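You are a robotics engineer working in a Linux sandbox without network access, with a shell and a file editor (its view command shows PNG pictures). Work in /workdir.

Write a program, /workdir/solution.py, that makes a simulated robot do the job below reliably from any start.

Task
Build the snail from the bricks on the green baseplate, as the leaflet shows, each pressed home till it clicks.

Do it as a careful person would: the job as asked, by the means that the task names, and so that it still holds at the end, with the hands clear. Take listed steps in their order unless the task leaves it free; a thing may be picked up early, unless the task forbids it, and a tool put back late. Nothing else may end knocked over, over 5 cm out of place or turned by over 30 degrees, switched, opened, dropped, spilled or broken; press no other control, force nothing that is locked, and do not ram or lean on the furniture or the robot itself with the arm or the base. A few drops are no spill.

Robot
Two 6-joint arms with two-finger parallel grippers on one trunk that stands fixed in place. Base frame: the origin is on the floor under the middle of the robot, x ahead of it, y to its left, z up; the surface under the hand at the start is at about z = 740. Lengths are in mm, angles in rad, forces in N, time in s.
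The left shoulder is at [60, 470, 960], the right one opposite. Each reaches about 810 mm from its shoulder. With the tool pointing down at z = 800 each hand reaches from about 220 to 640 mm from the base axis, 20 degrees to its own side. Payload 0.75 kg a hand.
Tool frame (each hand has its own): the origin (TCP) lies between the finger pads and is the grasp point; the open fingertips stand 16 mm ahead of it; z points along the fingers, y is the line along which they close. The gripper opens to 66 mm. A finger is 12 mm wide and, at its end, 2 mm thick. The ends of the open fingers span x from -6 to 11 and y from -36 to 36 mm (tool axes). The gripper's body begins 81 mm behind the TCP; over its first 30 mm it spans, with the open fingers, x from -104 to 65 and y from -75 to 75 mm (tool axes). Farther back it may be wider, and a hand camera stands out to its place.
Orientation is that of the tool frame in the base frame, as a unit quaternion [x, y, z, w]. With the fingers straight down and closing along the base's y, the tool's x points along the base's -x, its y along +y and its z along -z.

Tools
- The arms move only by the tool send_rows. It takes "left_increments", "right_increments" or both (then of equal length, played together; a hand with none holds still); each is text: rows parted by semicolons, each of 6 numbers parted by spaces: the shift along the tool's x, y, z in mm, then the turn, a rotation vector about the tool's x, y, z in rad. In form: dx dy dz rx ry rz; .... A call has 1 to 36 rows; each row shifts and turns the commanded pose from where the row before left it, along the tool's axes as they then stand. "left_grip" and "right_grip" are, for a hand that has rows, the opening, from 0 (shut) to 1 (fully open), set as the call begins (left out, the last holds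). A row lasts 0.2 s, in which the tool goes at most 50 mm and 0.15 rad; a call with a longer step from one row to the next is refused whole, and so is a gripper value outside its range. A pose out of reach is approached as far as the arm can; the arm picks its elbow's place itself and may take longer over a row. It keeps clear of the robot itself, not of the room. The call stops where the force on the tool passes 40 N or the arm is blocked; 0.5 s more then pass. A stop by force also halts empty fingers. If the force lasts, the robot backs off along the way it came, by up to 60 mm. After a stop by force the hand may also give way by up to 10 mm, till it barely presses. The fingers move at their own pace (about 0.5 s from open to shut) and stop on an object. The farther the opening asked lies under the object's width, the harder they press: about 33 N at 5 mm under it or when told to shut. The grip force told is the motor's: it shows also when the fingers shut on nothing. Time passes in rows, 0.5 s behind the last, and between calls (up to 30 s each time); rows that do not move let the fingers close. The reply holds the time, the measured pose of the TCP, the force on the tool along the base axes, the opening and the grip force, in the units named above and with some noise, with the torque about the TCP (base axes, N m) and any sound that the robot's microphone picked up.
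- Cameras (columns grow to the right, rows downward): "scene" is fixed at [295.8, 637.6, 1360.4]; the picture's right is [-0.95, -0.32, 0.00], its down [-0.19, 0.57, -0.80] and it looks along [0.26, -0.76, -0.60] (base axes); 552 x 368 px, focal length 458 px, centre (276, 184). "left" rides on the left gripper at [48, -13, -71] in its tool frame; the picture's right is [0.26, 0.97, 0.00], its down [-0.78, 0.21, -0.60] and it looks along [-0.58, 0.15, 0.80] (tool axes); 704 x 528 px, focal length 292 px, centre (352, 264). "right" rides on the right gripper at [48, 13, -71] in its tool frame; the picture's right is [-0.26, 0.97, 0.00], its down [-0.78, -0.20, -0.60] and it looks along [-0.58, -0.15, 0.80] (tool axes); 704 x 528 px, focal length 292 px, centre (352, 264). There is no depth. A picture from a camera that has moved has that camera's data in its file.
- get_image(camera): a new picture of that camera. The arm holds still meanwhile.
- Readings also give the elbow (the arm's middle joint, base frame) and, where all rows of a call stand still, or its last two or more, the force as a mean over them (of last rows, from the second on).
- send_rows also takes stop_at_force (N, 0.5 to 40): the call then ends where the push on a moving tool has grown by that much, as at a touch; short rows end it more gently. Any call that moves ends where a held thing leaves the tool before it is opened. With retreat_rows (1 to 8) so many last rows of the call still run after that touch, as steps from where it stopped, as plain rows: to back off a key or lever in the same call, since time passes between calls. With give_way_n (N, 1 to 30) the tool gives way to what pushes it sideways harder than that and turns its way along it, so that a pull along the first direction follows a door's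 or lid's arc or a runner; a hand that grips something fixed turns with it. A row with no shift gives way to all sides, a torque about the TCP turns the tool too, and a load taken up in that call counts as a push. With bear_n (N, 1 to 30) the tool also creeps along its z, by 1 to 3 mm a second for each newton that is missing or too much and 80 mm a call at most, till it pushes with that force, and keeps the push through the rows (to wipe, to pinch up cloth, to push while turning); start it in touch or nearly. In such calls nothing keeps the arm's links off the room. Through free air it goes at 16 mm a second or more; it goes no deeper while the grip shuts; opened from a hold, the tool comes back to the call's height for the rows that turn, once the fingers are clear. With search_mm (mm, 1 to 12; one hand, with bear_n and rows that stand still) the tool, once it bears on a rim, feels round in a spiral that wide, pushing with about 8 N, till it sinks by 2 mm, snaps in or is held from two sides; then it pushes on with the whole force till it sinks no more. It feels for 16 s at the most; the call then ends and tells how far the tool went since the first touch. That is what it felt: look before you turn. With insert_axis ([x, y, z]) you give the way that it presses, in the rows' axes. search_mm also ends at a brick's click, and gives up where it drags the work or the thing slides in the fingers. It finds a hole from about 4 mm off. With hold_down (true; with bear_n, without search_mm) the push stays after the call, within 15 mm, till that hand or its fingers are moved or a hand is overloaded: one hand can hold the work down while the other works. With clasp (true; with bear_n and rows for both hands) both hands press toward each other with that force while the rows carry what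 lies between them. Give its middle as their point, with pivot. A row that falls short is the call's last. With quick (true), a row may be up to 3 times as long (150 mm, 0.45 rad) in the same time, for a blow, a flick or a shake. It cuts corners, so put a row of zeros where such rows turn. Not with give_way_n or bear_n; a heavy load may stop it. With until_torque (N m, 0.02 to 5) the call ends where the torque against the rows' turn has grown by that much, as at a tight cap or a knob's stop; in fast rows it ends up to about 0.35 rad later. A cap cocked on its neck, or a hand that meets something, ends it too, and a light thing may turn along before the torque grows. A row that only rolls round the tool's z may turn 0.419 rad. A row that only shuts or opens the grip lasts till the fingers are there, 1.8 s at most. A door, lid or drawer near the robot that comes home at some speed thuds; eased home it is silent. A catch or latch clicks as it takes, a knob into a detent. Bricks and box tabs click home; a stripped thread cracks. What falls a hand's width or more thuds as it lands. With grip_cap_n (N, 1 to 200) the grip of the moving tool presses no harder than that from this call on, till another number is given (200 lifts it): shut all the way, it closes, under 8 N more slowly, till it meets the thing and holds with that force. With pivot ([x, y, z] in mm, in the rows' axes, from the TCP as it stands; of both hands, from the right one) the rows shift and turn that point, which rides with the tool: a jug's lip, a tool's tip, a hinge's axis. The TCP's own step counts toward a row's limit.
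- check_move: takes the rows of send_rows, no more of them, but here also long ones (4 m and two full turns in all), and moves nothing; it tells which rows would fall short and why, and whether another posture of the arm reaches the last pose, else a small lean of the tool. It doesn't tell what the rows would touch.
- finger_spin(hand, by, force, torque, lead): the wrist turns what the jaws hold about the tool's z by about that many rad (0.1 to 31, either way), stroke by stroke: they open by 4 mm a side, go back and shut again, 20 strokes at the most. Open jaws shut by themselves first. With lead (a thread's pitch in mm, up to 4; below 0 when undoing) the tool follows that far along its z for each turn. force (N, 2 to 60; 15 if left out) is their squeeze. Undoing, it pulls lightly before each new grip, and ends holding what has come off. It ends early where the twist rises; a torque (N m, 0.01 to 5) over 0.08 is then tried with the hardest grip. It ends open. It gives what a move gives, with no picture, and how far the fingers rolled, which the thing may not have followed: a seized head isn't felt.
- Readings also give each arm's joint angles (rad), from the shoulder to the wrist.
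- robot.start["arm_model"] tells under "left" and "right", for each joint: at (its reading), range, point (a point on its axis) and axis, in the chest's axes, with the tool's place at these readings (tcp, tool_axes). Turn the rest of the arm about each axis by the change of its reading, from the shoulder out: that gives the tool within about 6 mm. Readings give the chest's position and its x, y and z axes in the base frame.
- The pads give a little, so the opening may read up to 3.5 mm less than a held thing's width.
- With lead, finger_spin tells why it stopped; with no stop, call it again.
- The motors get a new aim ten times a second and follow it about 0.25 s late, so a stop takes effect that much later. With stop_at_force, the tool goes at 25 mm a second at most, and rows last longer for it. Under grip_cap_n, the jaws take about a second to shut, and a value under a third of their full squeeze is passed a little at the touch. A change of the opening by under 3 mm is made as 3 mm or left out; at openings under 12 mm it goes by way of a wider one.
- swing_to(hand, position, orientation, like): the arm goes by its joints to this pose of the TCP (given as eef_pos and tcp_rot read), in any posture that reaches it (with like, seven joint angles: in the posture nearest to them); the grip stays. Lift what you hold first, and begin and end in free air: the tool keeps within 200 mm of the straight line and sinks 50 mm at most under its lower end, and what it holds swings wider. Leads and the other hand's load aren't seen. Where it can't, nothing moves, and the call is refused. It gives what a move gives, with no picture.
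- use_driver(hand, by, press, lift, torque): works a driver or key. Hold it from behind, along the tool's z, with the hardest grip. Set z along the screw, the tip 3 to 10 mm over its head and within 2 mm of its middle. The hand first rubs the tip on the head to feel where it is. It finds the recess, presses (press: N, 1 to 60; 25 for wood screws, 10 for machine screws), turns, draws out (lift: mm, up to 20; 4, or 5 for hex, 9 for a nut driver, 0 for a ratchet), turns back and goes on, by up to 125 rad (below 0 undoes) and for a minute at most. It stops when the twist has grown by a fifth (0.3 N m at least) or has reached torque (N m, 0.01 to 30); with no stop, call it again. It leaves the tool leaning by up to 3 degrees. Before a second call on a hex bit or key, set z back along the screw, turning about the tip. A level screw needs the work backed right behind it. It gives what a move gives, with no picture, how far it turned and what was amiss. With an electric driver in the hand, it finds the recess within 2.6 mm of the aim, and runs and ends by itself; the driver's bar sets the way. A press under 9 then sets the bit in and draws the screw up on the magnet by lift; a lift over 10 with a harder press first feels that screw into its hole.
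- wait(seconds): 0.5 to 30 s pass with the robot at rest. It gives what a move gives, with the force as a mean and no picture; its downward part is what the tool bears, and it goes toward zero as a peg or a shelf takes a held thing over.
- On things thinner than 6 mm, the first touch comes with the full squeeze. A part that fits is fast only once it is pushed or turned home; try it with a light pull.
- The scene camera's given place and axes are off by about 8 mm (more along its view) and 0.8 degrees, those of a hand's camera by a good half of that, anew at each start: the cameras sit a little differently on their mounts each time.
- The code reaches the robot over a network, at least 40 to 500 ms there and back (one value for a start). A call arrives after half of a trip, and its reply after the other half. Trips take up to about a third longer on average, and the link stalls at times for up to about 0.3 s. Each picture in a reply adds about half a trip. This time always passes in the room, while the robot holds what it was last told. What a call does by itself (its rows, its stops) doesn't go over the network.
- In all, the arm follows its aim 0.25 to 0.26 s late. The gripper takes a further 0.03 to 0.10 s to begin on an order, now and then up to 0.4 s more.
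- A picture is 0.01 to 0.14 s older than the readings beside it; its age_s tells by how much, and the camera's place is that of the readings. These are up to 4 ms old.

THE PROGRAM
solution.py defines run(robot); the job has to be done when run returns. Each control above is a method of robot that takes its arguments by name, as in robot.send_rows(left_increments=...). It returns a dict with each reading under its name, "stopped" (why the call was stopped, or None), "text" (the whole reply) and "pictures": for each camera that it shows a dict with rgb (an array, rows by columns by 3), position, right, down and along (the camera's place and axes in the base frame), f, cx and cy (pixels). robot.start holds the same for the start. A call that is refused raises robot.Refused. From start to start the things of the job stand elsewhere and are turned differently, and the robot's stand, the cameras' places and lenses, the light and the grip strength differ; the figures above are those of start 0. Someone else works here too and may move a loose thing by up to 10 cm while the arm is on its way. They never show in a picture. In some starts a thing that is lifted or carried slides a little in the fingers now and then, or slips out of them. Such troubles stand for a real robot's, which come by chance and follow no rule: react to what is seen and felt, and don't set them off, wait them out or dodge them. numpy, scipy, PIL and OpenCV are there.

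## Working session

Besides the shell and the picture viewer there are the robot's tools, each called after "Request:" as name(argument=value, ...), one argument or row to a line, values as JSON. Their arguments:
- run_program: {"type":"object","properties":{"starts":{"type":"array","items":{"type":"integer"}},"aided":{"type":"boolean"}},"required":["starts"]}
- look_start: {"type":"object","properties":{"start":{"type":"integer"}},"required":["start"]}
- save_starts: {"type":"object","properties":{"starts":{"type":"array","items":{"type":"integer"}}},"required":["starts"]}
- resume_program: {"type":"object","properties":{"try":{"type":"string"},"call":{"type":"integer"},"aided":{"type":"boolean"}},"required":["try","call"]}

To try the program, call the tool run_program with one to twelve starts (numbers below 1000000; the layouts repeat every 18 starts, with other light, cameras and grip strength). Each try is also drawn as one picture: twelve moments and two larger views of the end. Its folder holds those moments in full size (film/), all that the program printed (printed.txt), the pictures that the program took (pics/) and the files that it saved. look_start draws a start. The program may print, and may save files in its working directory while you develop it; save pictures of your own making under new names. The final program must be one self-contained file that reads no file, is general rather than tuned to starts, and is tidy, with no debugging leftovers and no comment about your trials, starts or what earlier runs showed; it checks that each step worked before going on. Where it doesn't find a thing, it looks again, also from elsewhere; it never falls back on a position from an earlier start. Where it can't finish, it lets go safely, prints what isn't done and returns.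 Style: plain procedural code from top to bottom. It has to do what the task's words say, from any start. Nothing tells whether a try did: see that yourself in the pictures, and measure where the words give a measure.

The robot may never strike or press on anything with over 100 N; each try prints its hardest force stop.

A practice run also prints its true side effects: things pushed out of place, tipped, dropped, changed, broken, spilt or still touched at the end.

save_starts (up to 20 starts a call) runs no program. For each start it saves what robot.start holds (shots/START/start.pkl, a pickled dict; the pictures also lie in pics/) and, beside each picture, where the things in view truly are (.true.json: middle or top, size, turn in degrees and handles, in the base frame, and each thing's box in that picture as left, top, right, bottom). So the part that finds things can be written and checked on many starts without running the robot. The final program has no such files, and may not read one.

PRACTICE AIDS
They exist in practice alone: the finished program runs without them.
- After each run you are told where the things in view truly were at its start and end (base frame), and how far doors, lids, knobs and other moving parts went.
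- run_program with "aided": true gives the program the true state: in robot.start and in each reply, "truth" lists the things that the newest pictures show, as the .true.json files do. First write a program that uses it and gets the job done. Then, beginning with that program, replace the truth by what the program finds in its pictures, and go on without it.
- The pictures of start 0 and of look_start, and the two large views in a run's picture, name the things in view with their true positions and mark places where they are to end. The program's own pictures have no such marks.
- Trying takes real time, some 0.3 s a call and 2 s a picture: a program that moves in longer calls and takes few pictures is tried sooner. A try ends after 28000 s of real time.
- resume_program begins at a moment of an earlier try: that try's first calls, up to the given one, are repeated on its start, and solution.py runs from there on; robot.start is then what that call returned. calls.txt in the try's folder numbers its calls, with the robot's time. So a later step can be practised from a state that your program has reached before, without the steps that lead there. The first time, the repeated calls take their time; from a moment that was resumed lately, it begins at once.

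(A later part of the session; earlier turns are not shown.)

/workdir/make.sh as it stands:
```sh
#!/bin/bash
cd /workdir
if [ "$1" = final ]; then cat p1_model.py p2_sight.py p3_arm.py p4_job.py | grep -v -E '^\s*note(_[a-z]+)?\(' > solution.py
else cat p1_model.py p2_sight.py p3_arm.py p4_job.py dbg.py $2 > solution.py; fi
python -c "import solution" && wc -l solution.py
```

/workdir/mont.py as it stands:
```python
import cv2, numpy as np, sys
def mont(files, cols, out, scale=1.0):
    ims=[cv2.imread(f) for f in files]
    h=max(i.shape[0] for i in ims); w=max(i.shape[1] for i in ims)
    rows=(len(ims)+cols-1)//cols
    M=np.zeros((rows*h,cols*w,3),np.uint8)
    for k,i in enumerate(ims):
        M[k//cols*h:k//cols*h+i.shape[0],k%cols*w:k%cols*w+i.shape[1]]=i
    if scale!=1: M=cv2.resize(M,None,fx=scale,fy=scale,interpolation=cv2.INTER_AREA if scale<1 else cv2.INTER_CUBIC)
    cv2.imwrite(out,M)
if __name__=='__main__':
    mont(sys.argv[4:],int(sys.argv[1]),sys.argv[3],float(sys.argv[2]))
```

View /workdir/v/m72.png

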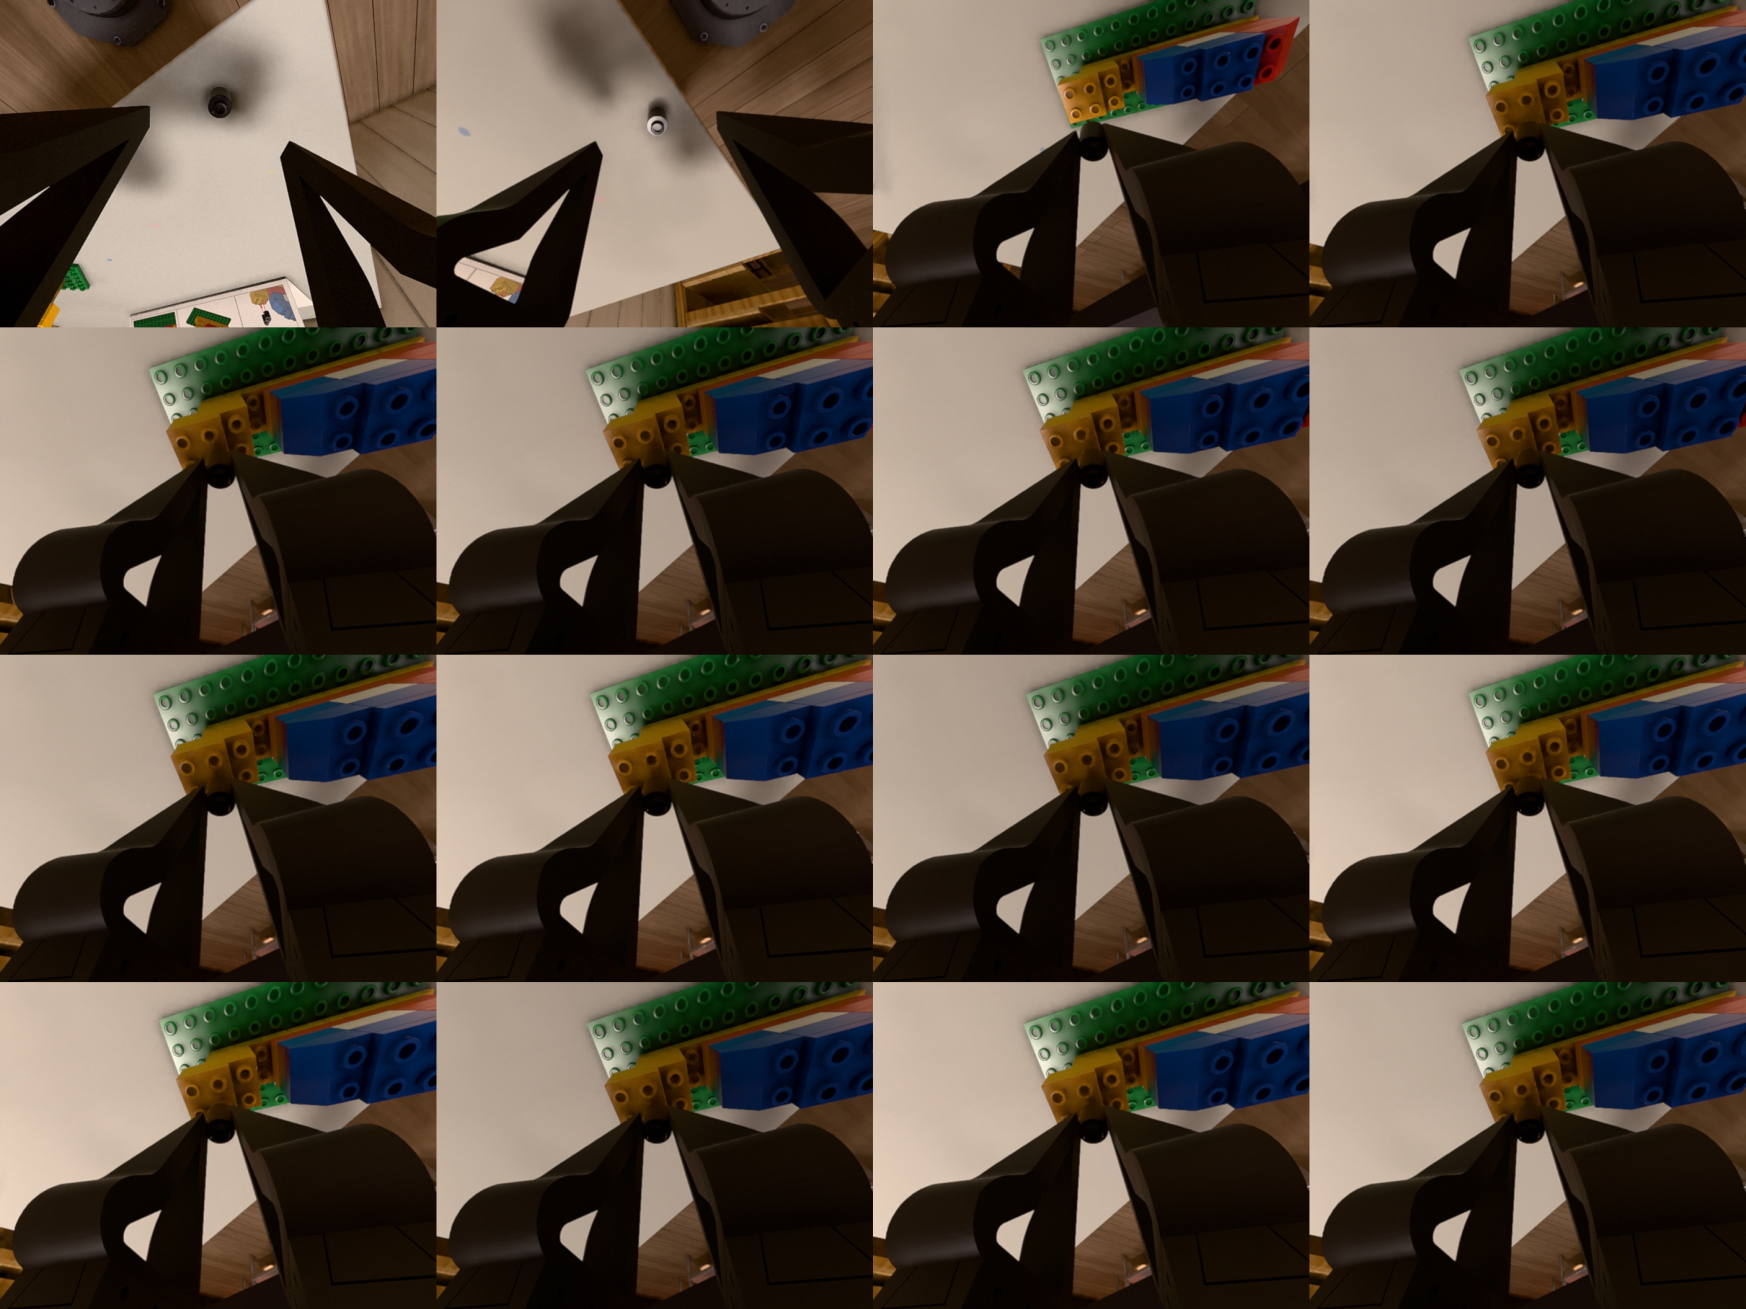

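View /workdir/v/m72b.png

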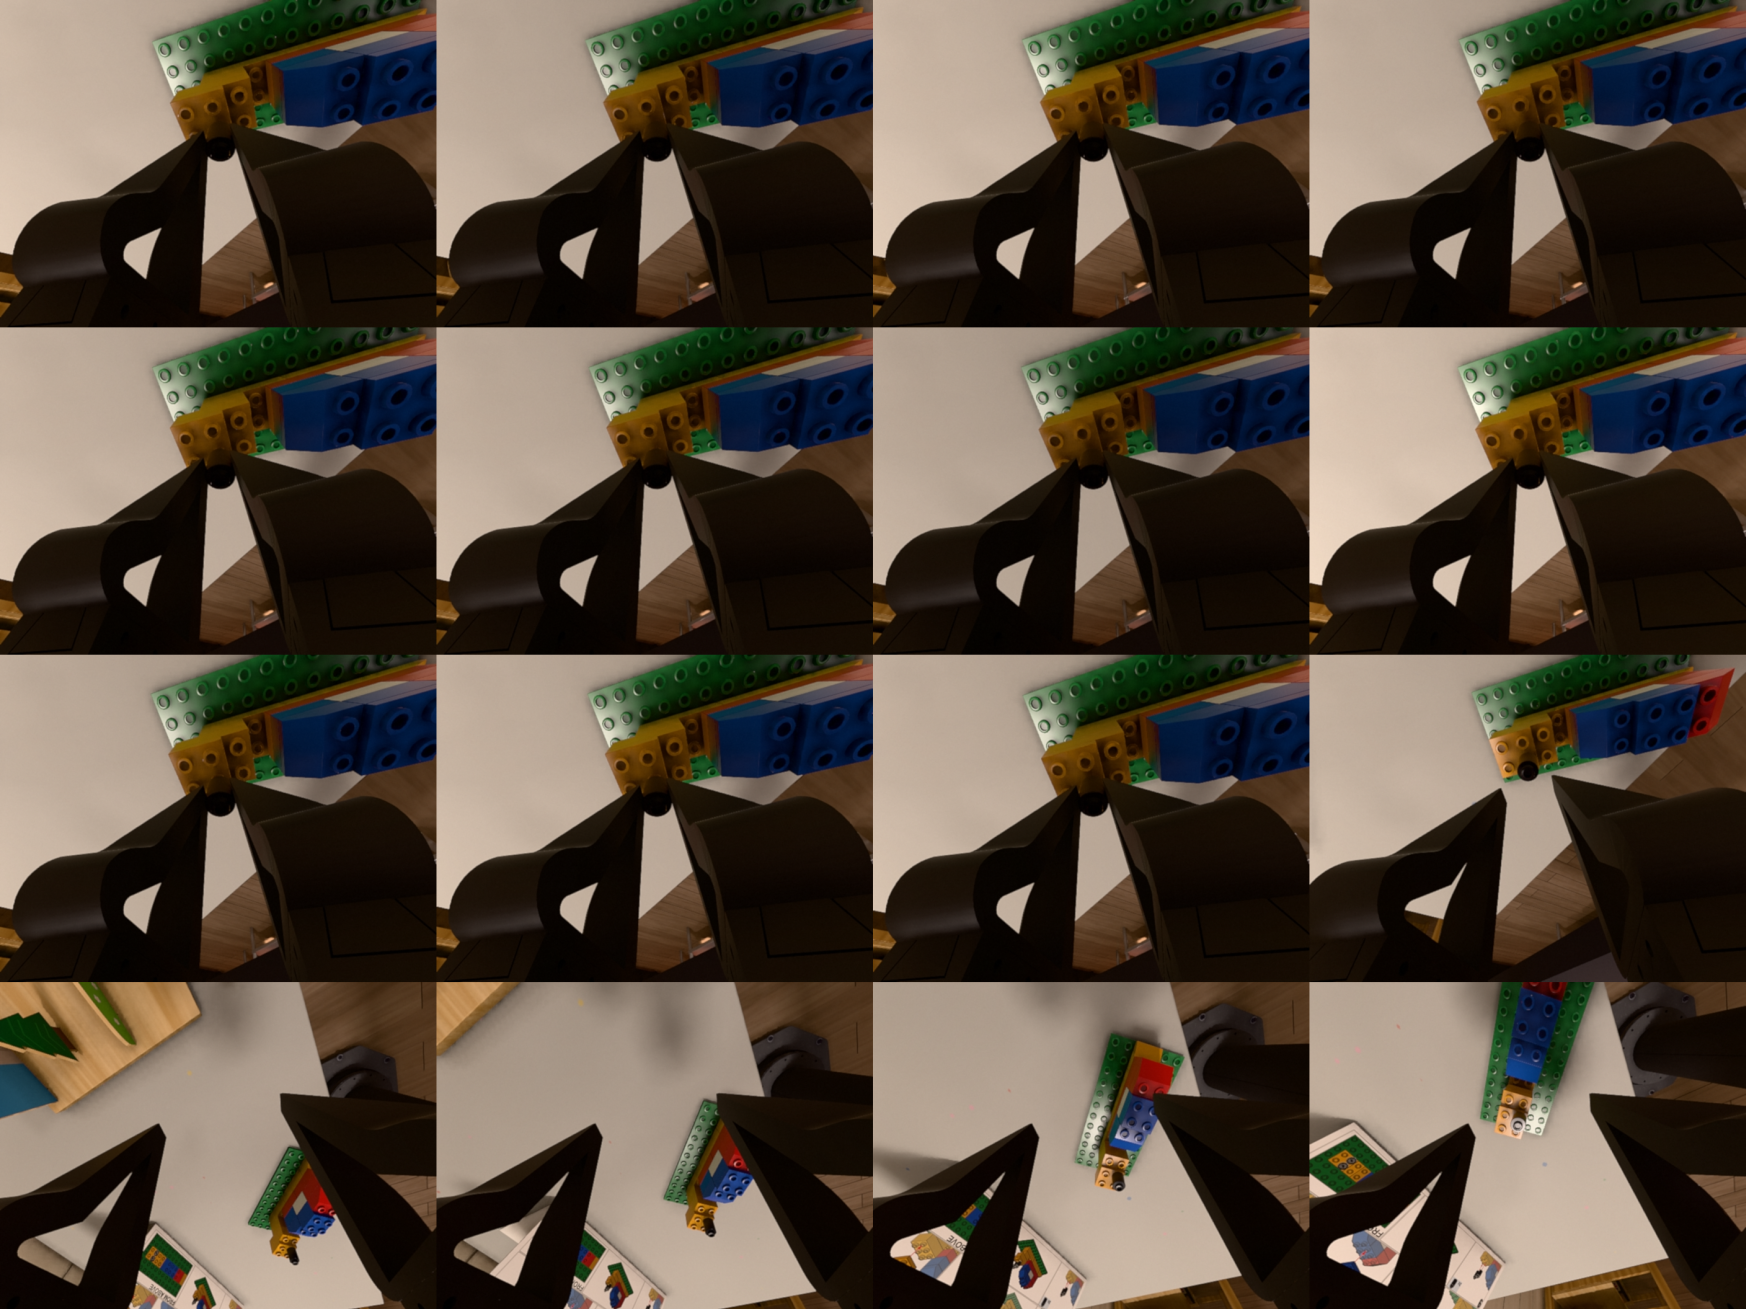

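```bash
cd /workdir; P=runs/037_start72/pics; python mont.py 4 0.62 v/m72.png $P/715_right.png $P/724_right.png $P/727_right.png $P/731_right.png $P/735_right.png $P/739_right.png $P/741_right.png $P/744_right.png $P/746_right.png $P/748_right.png $P/771_right.png $P/779_right.png $P/781_right.png $P/784_right.png $P/793_right.png $P/795_right.png; python mont.py 2 1.0 v/m72b.png runs/037_start72/film/05_602s.png runs/037_start72/film/06_975s.png runs/037_start72/film/07_1210s.png runs/037_start72/film/08_1489s.png; awk '$2>1080 && $2<1330' runs/037_start72/calls.txt | tr '\n' ';' | sed 's/ s send_rows//g'
```

```text
705 1088.4;706 1089.2 s swing_to;707 1091.8;708 1091.8 s get_image;709 1093.6;710 1093.7 s get_image;711 1095.3;712 1095.3 s get_image;713 1096.9;714 1097.0 s get_image;715 1098.6;716 1098.7 s get_image;717 1107.0;718 1110.8;719 1111.6 s swing_to;720 1111.6 s get_image;721 1114.5;722 1116.0;723 1117.4;724 1119.2;725 1120.3;726 1122.1;727 1125.1;728 1125.1 s get_image;729 1138.1;730 1138.2 s get_image;731 1143.9;732 1144.7 s swing_to;733 1144.7 s get_image;734 1148.2;735 1149.7;736 1151.1;737 1152.8;738 1154.0;739 1155.8;740 1158.7;741 1158.8 s get_image;742 1171.6;743 1171.6 s get_image;744 1177.2;745 1177.9 s swing_to;746 1178.0 s get_image;747 1198.6;748 1200.2;749 1201.5;750 1203.3;751 1204.9;752 1208.0;753 1210.2;754 1211.6;755 1212.7;756 1214.5;757 1216.1;758 1217.4;759 1217.5 s get_image;760 1222.3;761 1223.1 s swing_to;762 1223.1 s get_image;763 1226.9;764 1228.2;765 1229.6;766 1231.3;767 1232.9;768 1240.7;769 1241.9;770 1244.0;771 1245.4;772 1246.6;773 1248.3;774 1249.9;775 1257.7;776 1258.5;777 1258.5 s get_image;778 1274.8;779 1275.5 s swing_to;780 1275.6 s get_image;781 1278.0;782 1279.6;783 1280.9;784 1282.7;785 1284.3;786 1286.4;787 1287.2 s swing_to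;788 1287.2 s get_image;789 1289.0;790 1290.8;791 1290.9 s get_image;792 1292.9;793 1292.9 s get_image;794 1294.5;795 1296.3;796 1298.0;797 1298.1 s get_image;798 1299.7;799 1301.3;800 1302.8;801 1304.4;802 1306.0;803 1307.5;804 1309.1;805 1310.9;806 1312.2;807 1312.3 s get_image;808 1316.2;809 1321.3;810 1322.1 s swing_to;811 1322.2 s get_image;812 1323.7;813 1325.3;814 1326.7;815 1328.4;
```

View /workdir/v/m72.png

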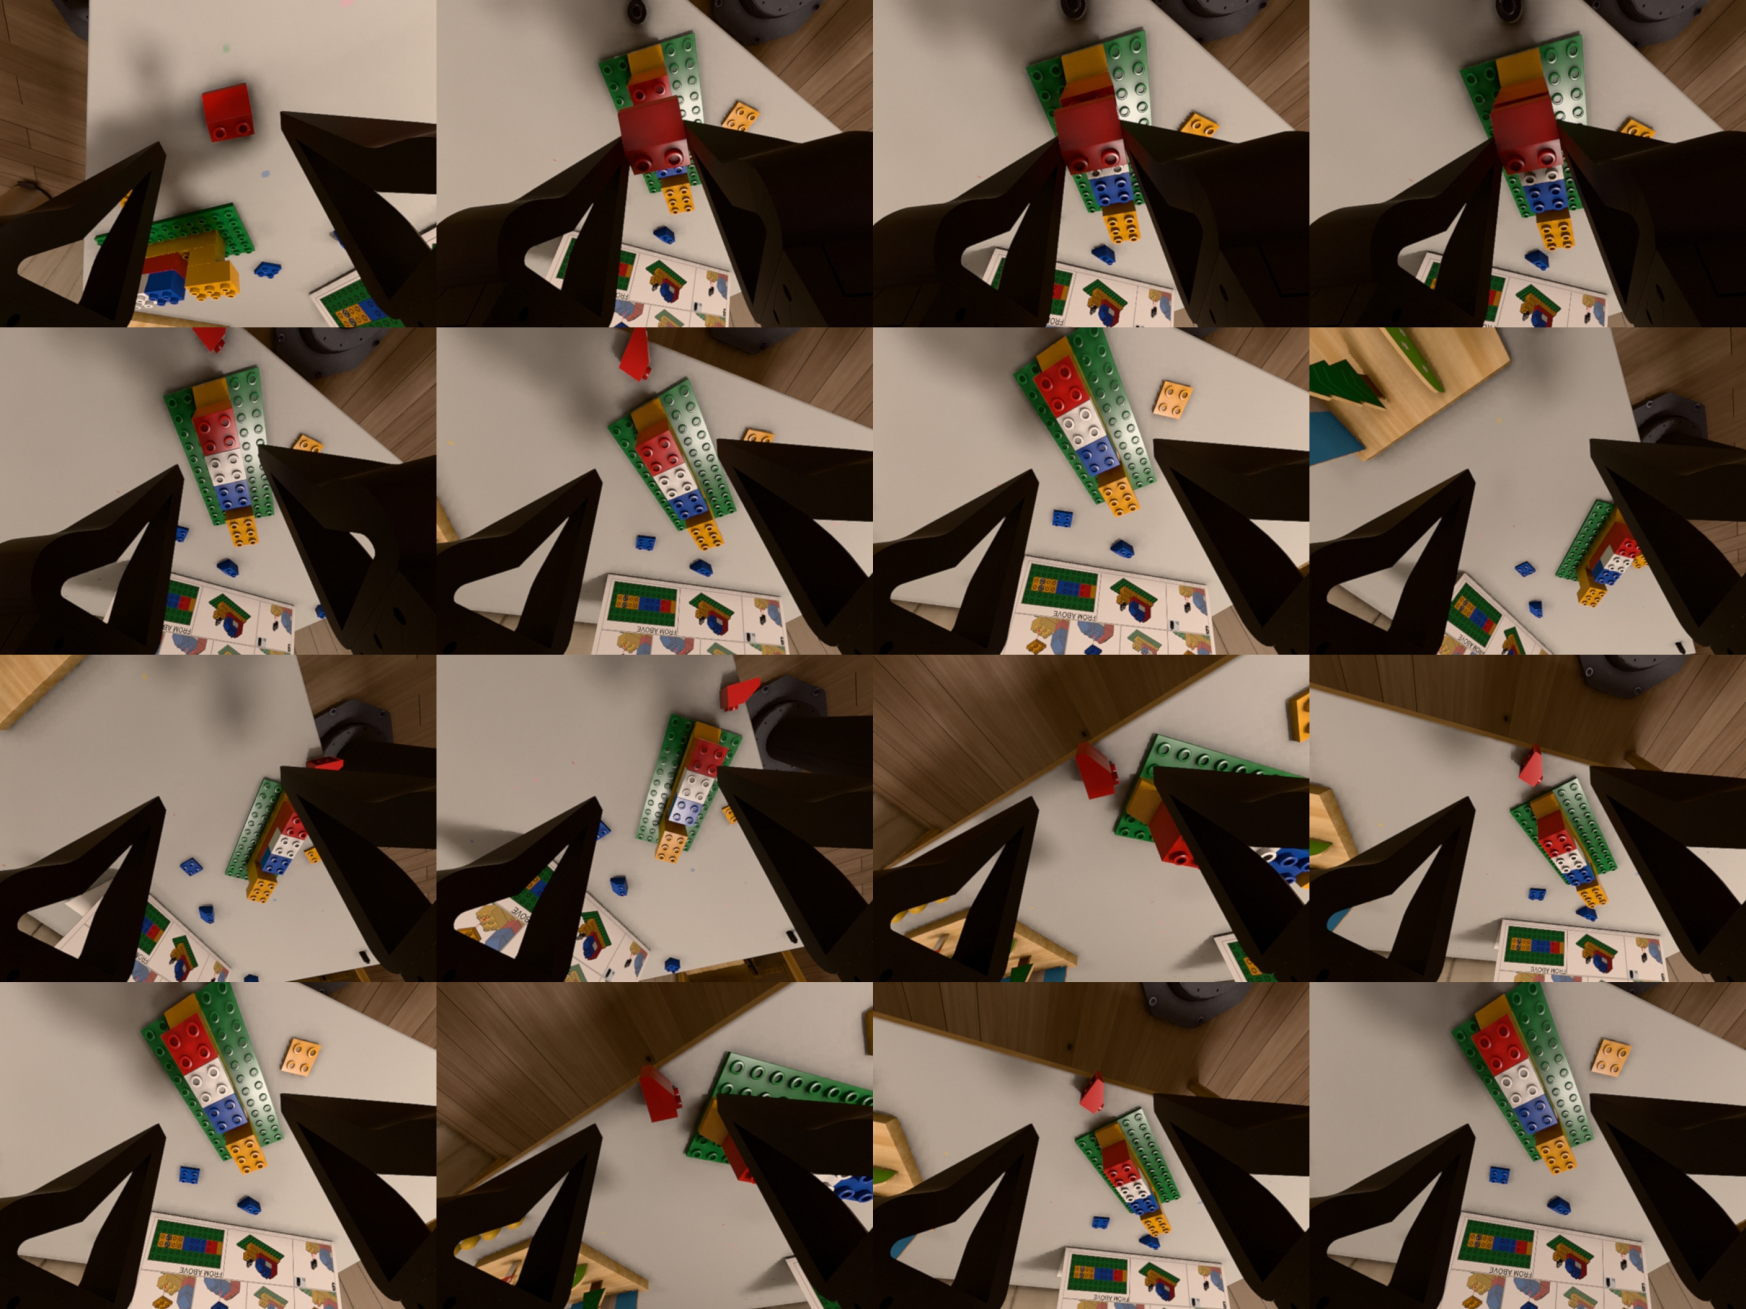

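View /workdir/v/m72b.png

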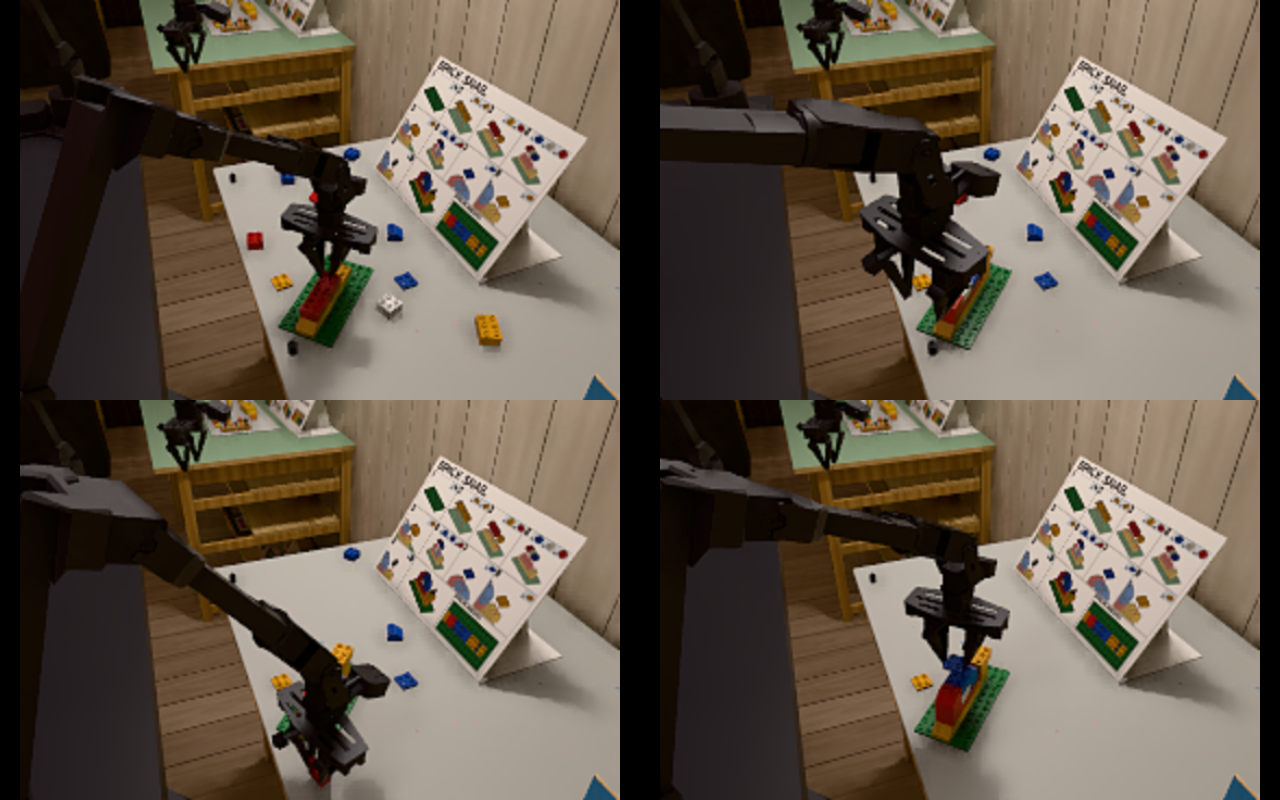

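```bash
cd /workdir; python - <<'E'
import cv2,numpy as np
P='runs/037_start72/pics/'
ims=[cv2.resize(cv2.imread(P+f'{k}_right.png')[0:400,220:520],None,fx=1.8,fy=1.8,interpolation=cv2.INTER_CUBIC) for k in (724,727,731)]
im=np.hstack(ims)
im=(255*(im/255.)**0.6).astype(np.uint8)
cv2.imwrite('v/z.png',im)
E
awk '$2>1030 && $2<1085' runs/037_start72/calls.txt | tr '\n' ';' | sed 's/ s send_rows//g'; cat p1_model.py | sed -n 1,140p
```

```text
676 1031.6;677 1031.6 s get_image;678 1033.1;679 1034.0;680 1035.6;681 1035.7 s get_image;682 1037.2;683 1039.0;684 1040.7;685 1040.8 s get_image;686 1042.4;687 1044.2;688 1045.5;689 1045.6 s get_image;690 1059.9;691 1060.0 s get_image;692 1063.0 s swing_to;693 1067.0;694 1067.0 s get_image;695 1068.6;696 1068.7 s get_image;697 1070.3;698 1070.3 s get_image;699 1072.0;700 1072.0 s get_image;701 1073.6;702 1073.7 s get_image;703 1075.3;704 1075.3 s get_image;"""Build the brick snail on the green baseplate.

Both hand cameras survey the table. The right hand draws the baseplate to where it
reaches all of it, and builds; the left hand passes it the bricks that lie too far.
Bricks are found by fitting their edges in the pictures. Each is set on its studs,
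looked at, pressed till it clicks and looked at again. After a setback the program
looks about, stands up what has fallen and goes on from what it sees.

Poses are 4 x 4 matrices; lengths are in mm, angles in rad and forces in N.
"""
import itertools
import re

import cv2
import numpy as np
from numpy.linalg import inv, norm
from scipy.optimize import least_squares
from scipy.spatial.transform import Rotation

# ---------------------------------------------------------------- the job

TABLE = 740.0
PITCH, BRICK, THIN, PLAY = 16.0, 19.2, 6.4, 0.25
STUD_RADIUS, STUD_BORE, STUD_HEIGHT = 4.53, 3.0, 4.12
ROUND_RADIUS, SLOPE_LIP = 7.55, 7.0
WALL, TUBE_RADIUS, TUBE_BORE = 2.9, 6.6, 4.9

# Studs along, studs across and height.
SIZES = {
    'base': (12, 6, THIN), '2x4': (4, 2, BRICK), '2x3': (3, 2, BRICK),
    '2x2': (2, 2, BRICK), 'slope': (2, 2, BRICK), 'plate': (2, 2, THIN),
    'round': (1, 1, BRICK),
}

COLOURS = ('yellow', 'red', 'blue', 'black', 'white')

# The leaflet's order: colour, kind, the column and row of the piece's middle, its
# height over the baseplate, and whether it is turned round to slope to the tail.
LEAFLET = [
    ('yellow', 'slope', 0.5, 2.5, 0, True),
    ('yellow', '2x4', 3.5, 2.5, 0, False),
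    ('yellow', '2x4', 7.5, 2.5, 0, False),
    ('red', '2x3', 2, 2.5, BRICK, False),
    ('red', '2x3', 5, 2.5, BRICK, False),
    ('yellow', '2x2', 8.5, 2.5, BRICK, False),
    ('red', '2x2', 1.5, 2.5, 2 * BRICK, False),
    ('white', '2x2', 3.5, 2.5, 2 * BRICK, False),
    ('blue', '2x2', 5.5, 2.5, 2 * BRICK, False),
    ('yellow', '2x3', 9, 2.5, 2 * BRICK, False),
    ('red', 'slope', 1.5, 2.5, 3 * BRICK, True),
    ('blue', '2x2', 3.5, 2.5, 3 * BRICK, False),
    ('blue', 'slope', 5.5, 2.5, 3 * BRICK, False),
    ('blue', 'plate', 3.5, 2.5, 4 * BRICK, False),
    ('yellow', 'plate', 9.5, 2.5, 3 * BRICK, False),
    ('black', 'round', 9, 3, 3 * BRICK + THIN, False),
    ('black', 'round', 9, 2, 3 * BRICK + THIN, False),
]

# ---------------------------------------------------------------- the hand

TIP = 16.0
FINGER_CORNERS = np.array([[7, -34.4, TIP], [7, 34.4, TIP]])
# Sections of a finger in tool axes: z, x from and to, and y from and to beyond the opening.
FINGER = np.array([[TIP, -6, 7, 0.8, 3], [-39, -14, 18, 3, 25], [-54, -16, 31, 6, 36],
                   [-75, -20, 31, 10, 40]])
# What a joint's aim leads it by at rest, and what friction adds either way.
SAG = np.array([0.7, -25, -8, 0, 6, 2]) / 1000
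FRICTION = np.array([2.8, 19, 6, 2.7, 4.3, 2.8]) / 1000
# Stiffness of the shoulder and the elbow, in N mm per rad.
SHOULDER_STIFFNESS, ELBOW_STIFFNESS = 220e3, 315e3

# All that is known of the robot and the table.
world = {}


class Setback(Exception):
    """A step did not work; the job is taken up again from what is then seen."""


# ---------------------------------------------------------------- poses

SAME = np.eye(4)


def frame(rotation=SAME[:3, :3], position=(0, 0, 0)):
    pose = np.eye(4)
    pose[:3, :3] = rotation
    pose[:3, 3] = position
    return pose


def turn(vector):
    return Rotation.from_rotvec(vector).as_matrix()


def flat(x, y, z, yaw=0.0):
    return frame(turn([0, 0, yaw]), [x, y, z])


def moved(step):
    """The pose made of a shift and a rotation vector."""
    return frame(turn(step[3:]), step[:3])


def step_of(pose):
    return np.r_[pose[:3, 3], Rotation.from_matrix(pose[:3, :3]).as_rotvec()]


def gap(start, end):
    """Shift and rotation vector from one pose to another, in base axes."""
    return step_of(frame(end[:3, :3] @ start[:3, :3].T, end[:3, 3] - start[:3, 3]))


def apply(pose, points):
    return points @ pose[:3, :3].T + pose[:3, 3]


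def raised(pose, height):
    return flat(0, 0, height) @ pose


def yaw_of(pose):
    return np.arctan2(pose[1, 0], pose[0, 0])


def levelled(pose):
    return flat(*pose[:3, 3], yaw_of(pose))


def wrapped(angle):
    return (angle + np.pi) % (2 * np.pi) - np.pi


def pointing(position, yaw, lean=0.0):
    """A tool that points down, or forward by lean, with its camera facing along yaw."""
    return frame(turn([0, 0, yaw]) @ turn([0, -lean, 0]) @ np.diag([-1, 1, -1]), position)


def span(reach, step):
    count = round(reach / step)
```

View /workdir/v/z.png

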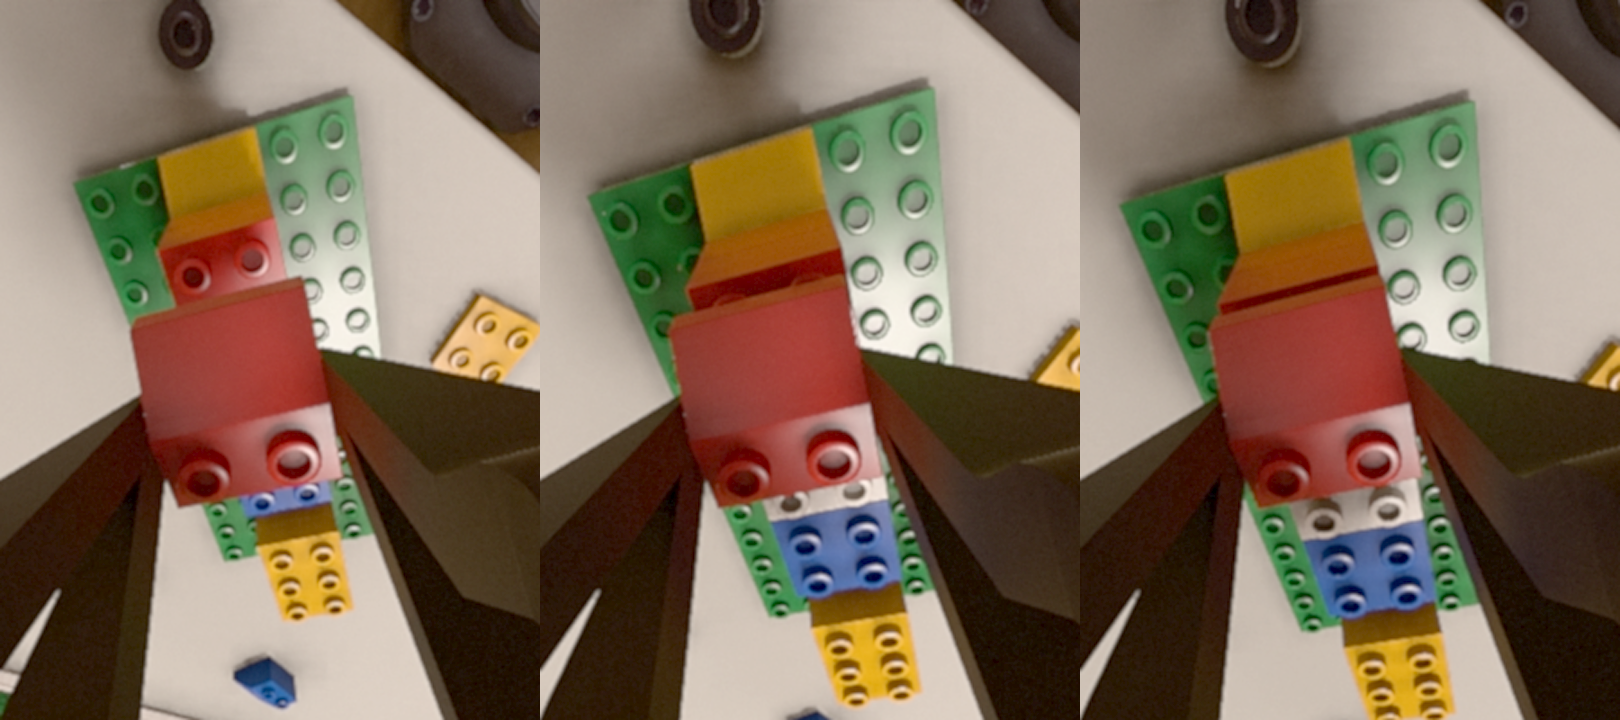

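```bash
cd /workdir; cp solution.py old/final_037.py; mkdir -p old/r037; cp p?_*.py dbg.py old/r037/
cat > solution.py <<'E'
import numpy as np
def show(tag, r):
    t=[x for x in r.get('truth',[]) if 'red two-by-two' in str(x)]
    print(tag, r['right_eef_pos'], r['right_gripper_width'], r['right_wrist_force'], r['right_joint angles'], r['stopped'])
    print('   ', t)
    print('   ', [l for l in r['text'].split('\n') if 'heard' in l])
def run(robot):
    r=robot.start
    show('start', r)
    w=r['right_gripper_width']
    r=robot.send_rows(right_increments=';'.join(['0 0 0 0 0 0']*5), right_grip=(w+13)/66)
    show('open', r)
    r=robot.get_image(camera='right')
    show('img', r)
E
```

```text
(no output)
```

Request:
resume_program(
  try="037_start72",
  call=686,
  aided=true,
)

```text
start 72: the program crashed; ended at 1044 s after 2 calls; force stops 2, the hardest at 44 N; side effects: snail on the floor; picture: runs/038_start72/film.png
truly, at the start (base frame, mm): green base plate middle [528.0, -85.0, 745.0], turned 89.0 degrees; yellow two-by-two sloped brick middle [422.0, -338.0, 752.0], turned -4.0 degrees; yellow two-by-four brick middle [396.0, 85.0, 752.0], turned -80.0 degrees; yellow two-by-four brick middle [510.0, -346.0, 752.0], turned 68.0 degrees; red two-by-three brick middle [485.0, 58.0, 752.0], turned 89.0 degrees; red two-by-three brick middle [432.0, -50.0, 752.0], turned 151.0 degrees; yellow two-by-two brick middle [497.0, 224.0, 752.0], turned 24.0 degrees; red two-by-two brick middle [369.0, -30.0, 752.0], turned 168.0 degrees; white two-by-two brick middle [533.0, -262.0, 752.0], turned 180.0 degrees; blue two-by-two brick middle [494.0, 169.0, 752.0], turned -98.0 degrees; yellow two-by-three brick middle [671.0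, -372.0, 752.0], turned 66.0 degrees; red two-by-two sloped brick middle [537.0, 72.0, 752.0], turned -157.0 degrees; blue two-by-two brick middle [679.0, 220.0, 752.0], turned -57.0 degrees; blue two-by-two sloped brick middle [642.0, -100.0, 752.0], turned -23.0 degrees; blue two-by-two building plate middle [602.0, -225.0, 745.0], turned 7.0 degrees; yellow two-by-two building plate middle [389.0, -152.0, 745.0], turned -83.0 degrees
truly, at the end (base frame, mm): green base plate middle [452.0, -216.0, 745.0], turned 45.0 degrees; yellow two-by-two sloped brick middle [396.0, -273.0, 758.0], turned -135.0 degrees; yellow two-by-four brick middle [475.0, -194.0, 758.0], turned -135.0 degrees; yellow two-by-four brick middle [430.0, -239.0, 758.0], turned 45.0 degrees; red two-by-three brick middle [447.0, -222.0, 777.0], turned 45.0 degrees; red two-by-three brick middle [413.0, -256.0, 777.0], turned -135.0 degrees; yellow two-by-two brick middle [486.0, -182.0, 777.0], turned -135.0 degrees; red two-by-two brick middle [407.0, -262.0, 797.0], turned 135.0 degrees; white two-by-two brick middle [430.0, -239.0, 797.0], turned -135.0 degrees; blue two-by-two brick middle [452.0, -216.0, 797.0], turned -135.0 degrees; yellow two-by-three brick middle [492.0, -177.0, 797.0], turned 45.0 degrees; red two-by-two sloped brick middle [347.0, -296.0, 756.0], turned 165.0 degrees; blue two-by-two brick middle [679.0, 220.0, 752.0], turned -57.0 degrees; blue two-by-two sloped brick middle [642.0, -100.0, 752.0], turned -23.0 degrees; blue two-by-two building plate middle [602.0, -225.0, 745.0], turned 7.0 degrees; yellow two-by-two building plate middle [389.0, -152.0, 745.0], turned -83.0 degrees
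start [406.8, -257.1, 876.1] 43.5 [-0.9, -0.3, -4.1] [0.529, 0.291, 0.0, 1.82, 0.052, 1.0, -0.216] None
    [{'name': 'red two-by-two brick', 'centre': [407.0, -262.0, 797.0], 'size': [32.0, 32.0, 23.0], 'yaw': 135.0, 'tilt': 0, 'foot_top_z': [785.0, 808.0]}, {'name': 'red two-by-two sloped brick', 'centre': [347.0, -296.0, 756.0], 'size': [32.0, 32.0, 23.0], 'yaw': 165.0, 'tilt': 90, 'foot_top_z': [740.0, 772.0]}]
    []
open [407.4, -257.2, 877.5] 56.4 [-1.2, -1.1, -3.2] [0.527, 0.291, 0.0, 1.815, 0.052, 1.005, -0.215] None
    [{'name': 'red two-by-two brick', 'centre': [407.0, -262.0, 797.0], 'size': [32.0, 32.0, 23.0], 'yaw': 135.0, 'tilt': 0, 'foot_top_z': [785.0, 808.0]}, {'name': 'red two-by-two sloped brick', 'centre': [347.0, -296.0, 756.0], 'size': [32.0, 32.0, 23.0], 'yaw': 165.0, 'tilt': 90, 'foot_top_z': [740.0, 772.0]}]
    []
Traceback (most recent call last):
  File "solution.py", line 14, in run
    show('img', r)
    ~~~~^^^^^^^^^^
  File "solution.py", line 4, in show
    print(tag, r['right_eef_pos'], r['right_gripper_width'], r['right_wrist_force'], r['right_joint angles'], r['stopped'])
               ~^^^^^^^^^^^^^^^^^
KeyError: 'right_eef_pos'
```

```bash
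cd /workdir; cat > solution.py <<'E'
import numpy as np
def show(tag, r):
    t=[(x['name'],x['centre'],x['yaw'],x['tilt']) for x in r.get('truth',[]) if 'red two-by-two' in str(x)]
    print(tag, [r.get(k) for k in ('right_eef_pos','right_gripper_width','right_wrist_force','right_joint angles','stopped')])
    print('   ', t)
    print('   ', [l for l in r.get('text','').split('\n') if 'heard' in l])
def run(robot):
    r=robot.start
    show('start', r)
    w=r['right_gripper_width']
    show('img', robot.get_image(camera='right'))
    r=robot.send_rows(right_increments=';'.join(['0 0 0 0 0 0']*5), right_grip=(w+13)/66)
    show('open', r)
    show('img', robot.get_image(camera='right'))
E
```

```text
(no output)
```

Request:
resume_program(
  try="037_start72",
  call=682,
  aided=true,
)

```text
start 72: the program ran to its end; ended at 1039 s after 3 calls; force stops 2, the hardest at 44 N; side effects: snail on the floor; picture: runs/039_start72/film.png
truly, at the start (base frame, mm): green base plate middle [528.0, -85.0, 745.0], turned 89.0 degrees; yellow two-by-two sloped brick middle [422.0, -338.0, 752.0], turned -4.0 degrees; yellow two-by-four brick middle [396.0, 85.0, 752.0], turned -80.0 degrees; yellow two-by-four brick middle [510.0, -346.0, 752.0], turned 68.0 degrees; red two-by-three brick middle [485.0, 58.0, 752.0], turned 89.0 degrees; red two-by-three brick middle [432.0, -50.0, 752.0], turned 151.0 degrees; yellow two-by-two brick middle [497.0, 224.0, 752.0], turned 24.0 degrees; red two-by-two brick middle [369.0, -30.0, 752.0], turned 168.0 degrees; white two-by-two brick middle [533.0, -262.0, 752.0], turned 180.0 degrees; blue two-by-two brick middle [494.0, 169.0, 752.0], turned -98.0 degrees; yellow two-by-three brick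 middle [671.0, -372.0, 752.0], turned 66.0 degrees; red two-by-two sloped brick middle [537.0, 72.0, 752.0], turned -157.0 degrees; blue two-by-two brick middle [679.0, 220.0, 752.0], turned -57.0 degrees; blue two-by-two sloped brick middle [642.0, -100.0, 752.0], turned -23.0 degrees; blue two-by-two building plate middle [602.0, -225.0, 745.0], turned 7.0 degrees; yellow two-by-two building plate middle [389.0, -152.0, 745.0], turned -83.0 degrees
truly, at the end (base frame, mm): green base plate middle [452.0, -216.0, 745.0], turned 45.0 degrees; yellow two-by-two sloped brick middle [396.0, -273.0, 758.0], turned -135.0 degrees; yellow two-by-four brick middle [475.0, -194.0, 758.0], turned -135.0 degrees; yellow two-by-four brick middle [430.0, -239.0, 758.0], turned 45.0 degrees; red two-by-three brick middle [447.0, -222.0, 777.0], turned 45.0 degrees; red two-by-three brick middle [413.0, -256.0, 777.0], turned -135.0 degrees; yellow two-by-two brick middle [486.0, -182.0, 777.0], turned -135.0 degrees; red two-by-two brick middle [407.0, -262.0, 797.0], turned 135.0 degrees; white two-by-two brick middle [430.0, -239.0, 797.0], turned -135.0 degrees; blue two-by-two brick middle [452.0, -216.0, 797.0], turned -135.0 degrees; yellow two-by-three brick middle [492.0, -177.0, 797.0], turned 45.0 degrees; red two-by-two sloped brick middle [395.0, -321.0, 756.0], turned -29.0 degrees; blue two-by-two brick middle [679.0, 220.0, 752.0], turned -57.0 degrees; blue two-by-two sloped brick middle [642.0, -100.0, 752.0], turned -23.0 degrees; blue two-by-two building plate middle [602.0, -225.0, 745.0], turned 7.0 degrees; yellow two-by-two building plate middle [389.0, -152.0, 745.0], turned -83.0 degrees
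start [[409.4, -256.5, 832.5], 30.3, [0.9, -0.2, 0.5], [0.531, 0.374, 0.0, 1.866, 0.049, 0.86, -0.225], None]
    [('red two-by-two brick', [407.0, -262.0, 797.0], 135.0, 0), ('red two-by-two sloped brick', [408.0, -262.0, 820.0], -134.0, 1)]
    []
img [None, None, None, None, None]
    [('red two-by-two brick', [407.0, -262.0, 797.0], 135.0, 0), ('red two-by-two sloped brick', [408.0, -262.0, 820.0], -134.0, 1)]
    []
open [[408.6, -256.3, 832.3], 43.5, [4.4, 2.0, 0.4], [0.532, 0.374, 0.0, 1.866, 0.049, 0.86, -0.222], None]
    [('red two-by-two brick', [407.0, -262.0, 797.0], 135.0, 0), ('red two-by-two sloped brick', [395.0, -321.0, 756.0], -29.0, 90)]
    ['heard: thud, thud, thud']
img [None, None, None, None, None]
    [('red two-by-two brick', [407.0, -262.0, 797.0], 135.0, 0), ('red two-by-two sloped brick', [395.0, -321.0, 756.0], -29.0, 90)]
    []
```

```bash
cd /workdir; md5sum old/final_037.py
cat > v/x_head.py <<'E'
import numpy as np
def show(tag, r):
    t=[(x['centre'],x['yaw'],x['tilt']) for x in r.get('truth',[]) if 'red two-by-two sloped' in str(x)]
    print(tag, [r.get(k) for k in ('right_eef_pos','right_gripper_width','right_grasp_force','right_wrist_force','stopped')], t, [l for l in r.get('text','').split('\n') if 'heard' in l])
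Z=lambda n:';'.join(['0 0 0 0 0 0']*n)
E
cat v/x_head.py > solution.py; cat >> solution.py <<'E'
def run(robot):
    r=robot.start
    show('start', r)
    w=r['right_gripper_width']
    for cap in (15,6,2):
        show('cap %g'%cap, robot.send_rows(right_increments=Z(5), right_grip=0, grip_cap_n=cap))
    for d in (3,6,9,13):
        show('open %g'%d, robot.send_rows(right_increments=Z(5), right_grip=(w+d)/66))
    show('img', robot.get_image(camera='right'))
E
```

```text
afec83fc7d6dedde055d51908f1be748  old/final_037.py
```

Request:
resume_program(
  try="037_start72",
  call=682,
  aided=true,
)

```text
start 72: the program ran to its end; ended at 1048 s after 8 calls; force stops 0; side effects: none; picture: runs/040_start72/film.png
truly, at the start (base frame, mm): green base plate middle [528.0, -85.0, 745.0], turned 89.0 degrees; yellow two-by-two sloped brick middle [422.0, -338.0, 752.0], turned -4.0 degrees; yellow two-by-four brick middle [396.0, 85.0, 752.0], turned -80.0 degrees; yellow two-by-four brick middle [510.0, -346.0, 752.0], turned 68.0 degrees; red two-by-three brick middle [485.0, 58.0, 752.0], turned 89.0 degrees; red two-by-three brick middle [432.0, -50.0, 752.0], turned 151.0 degrees; yellow two-by-two brick middle [497.0, 224.0, 752.0], turned 24.0 degrees; red two-by-two brick middle [369.0, -30.0, 752.0], turned 168.0 degrees; white two-by-two brick middle [533.0, -262.0, 752.0], turned 180.0 degrees; blue two-by-two brick middle [494.0, 169.0, 752.0], turned -98.0 degrees; yellow two-by-three brick middle [671.0, -372.0, 752.0], turned 66.0 degrees; red two-by-two sloped brick middle [537.0, 72.0, 752.0], turned -157.0 degrees; blue two-by-two brick middle [679.0, 220.0, 752.0], turned -57.0 degrees; blue two-by-two sloped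 brick middle [642.0, -100.0, 752.0], turned -23.0 degrees; blue two-by-two building plate middle [602.0, -225.0, 745.0], turned 7.0 degrees; yellow two-by-two building plate middle [389.0, -152.0, 745.0], turned -83.0 degrees
truly, at the end (base frame, mm): green base plate middle [452.0, -216.0, 745.0], turned 45.0 degrees; yellow two-by-two sloped brick middle [396.0, -273.0, 758.0], turned -135.0 degrees; yellow two-by-four brick middle [475.0, -194.0, 758.0], turned -135.0 degrees; yellow two-by-four brick middle [430.0, -239.0, 758.0], turned 45.0 degrees; red two-by-three brick middle [447.0, -222.0, 777.0], turned 45.0 degrees; red two-by-three brick middle [413.0, -256.0, 777.0], turned -135.0 degrees; yellow two-by-two brick middle [486.0, -182.0, 777.0], turned -135.0 degrees; red two-by-two brick middle [407.0, -262.0, 797.0], turned 135.0 degrees; white two-by-two brick middle [430.0, -239.0, 797.0], turned -135.0 degrees; blue two-by-two brick middle [452.0, -216.0, 797.0], turned -135.0 degrees; yellow two-by-three brick middle [491.0, -177.0, 797.0], turned 45.0 degrees; red two-by-two sloped brick middle [407.0, -261.0, 820.0], turned -134.0 degrees; blue two-by-two brick middle [679.0, 220.0, 752.0], turned -57.0 degrees; blue two-by-two sloped brick middle [642.0, -100.0, 752.0], turned -23.0 degrees; blue two-by-two building plate middle [602.0, -225.0, 745.0], turned 7.0 degrees; yellow two-by-two building plate middle [389.0, -152.0, 745.0], turned -83.0 degrees
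start [[409.4, -256.5, 832.5], 30.3, 33.3, [0.9, -0.2, 0.5], None] [([408.0, -262.0, 820.0], -134.0, 1)] []
cap 15 [[409.2, -256.4, 832.5], 30.6, 17.7, [5.3, 2.2, 2.0], None] [([407.0, -262.0, 820.0], -134.0, 1)] []
cap 6 [[408.9, -256.1, 832.6], 30.9, 8.1, [0.9, 0.0, -1.1], None] [([407.0, -261.0, 820.0], -134.0, 1)] []
cap 2 [[408.7, -256.1, 832.1], 31.3, 4.1, [5.7, 3.9, 1.8], None] [([407.0, -261.0, 820.0], -134.0, 0)] []
open 3 [[408.0, -256.1, 831.8], 34.3, 0.0, [4.4, 1.9, -0.3], None] [([407.0, -261.0, 820.0], -134.0, 0)] []
open 6 [[407.8, -256.5, 831.7], 37.4, 0.0, [2.8, 2.2, 0.2], None] [([407.0, -261.0, 820.0], -134.0, 0)] []
open 9 [[407.8, -256.7, 831.5], 40.5, 0.0, [1.8, 0.9, 0.0], None] [([407.0, -261.0, 820.0], -134.0, 0)] []
open 13 [[407.7, -256.9, 831.4], 43.2, 0.0, [2.7, 0.8, 0.0], None] [([407.0, -261.0, 820.0], -134.0, 0)] []
img [None, None, None, None, None] [([407.0, -261.0, 820.0], -134.0, 0)] []
```

```bash
cd /workdir; cat v/x_head.py > solution.py; cat >> solution.py <<'E'
def run(robot):
    r=robot.start
    show('start', r)
    for cap in (14,6,2):
        r=robot.send_rows(right_increments=Z(2), grip_cap_n=cap); show('cap %g'%cap, r)
    w=r['right_gripper_width']
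    show('open', robot.send_rows(right_increments=Z(5), right_grip=(w+12)/66))
    show('img', robot.get_image(camera='right'))
    show('up', robot.send_rows(right_increments='0 0 -10 0 0 0;'*3+Z(2)))
    show('14', robot.send_rows(right_increments=Z(2), right_grip=14/66, grip_cap_n=200))
    show('0', robot.send_rows(right_increments=Z(5), right_grip=0, grip_cap_n=200))
    show('66', robot.send_rows(right_increments=Z(2), right_grip=1, grip_cap_n=200))
    print(robot.wait(seconds=0.5)['text'])
E
```

```text
(no output)
```

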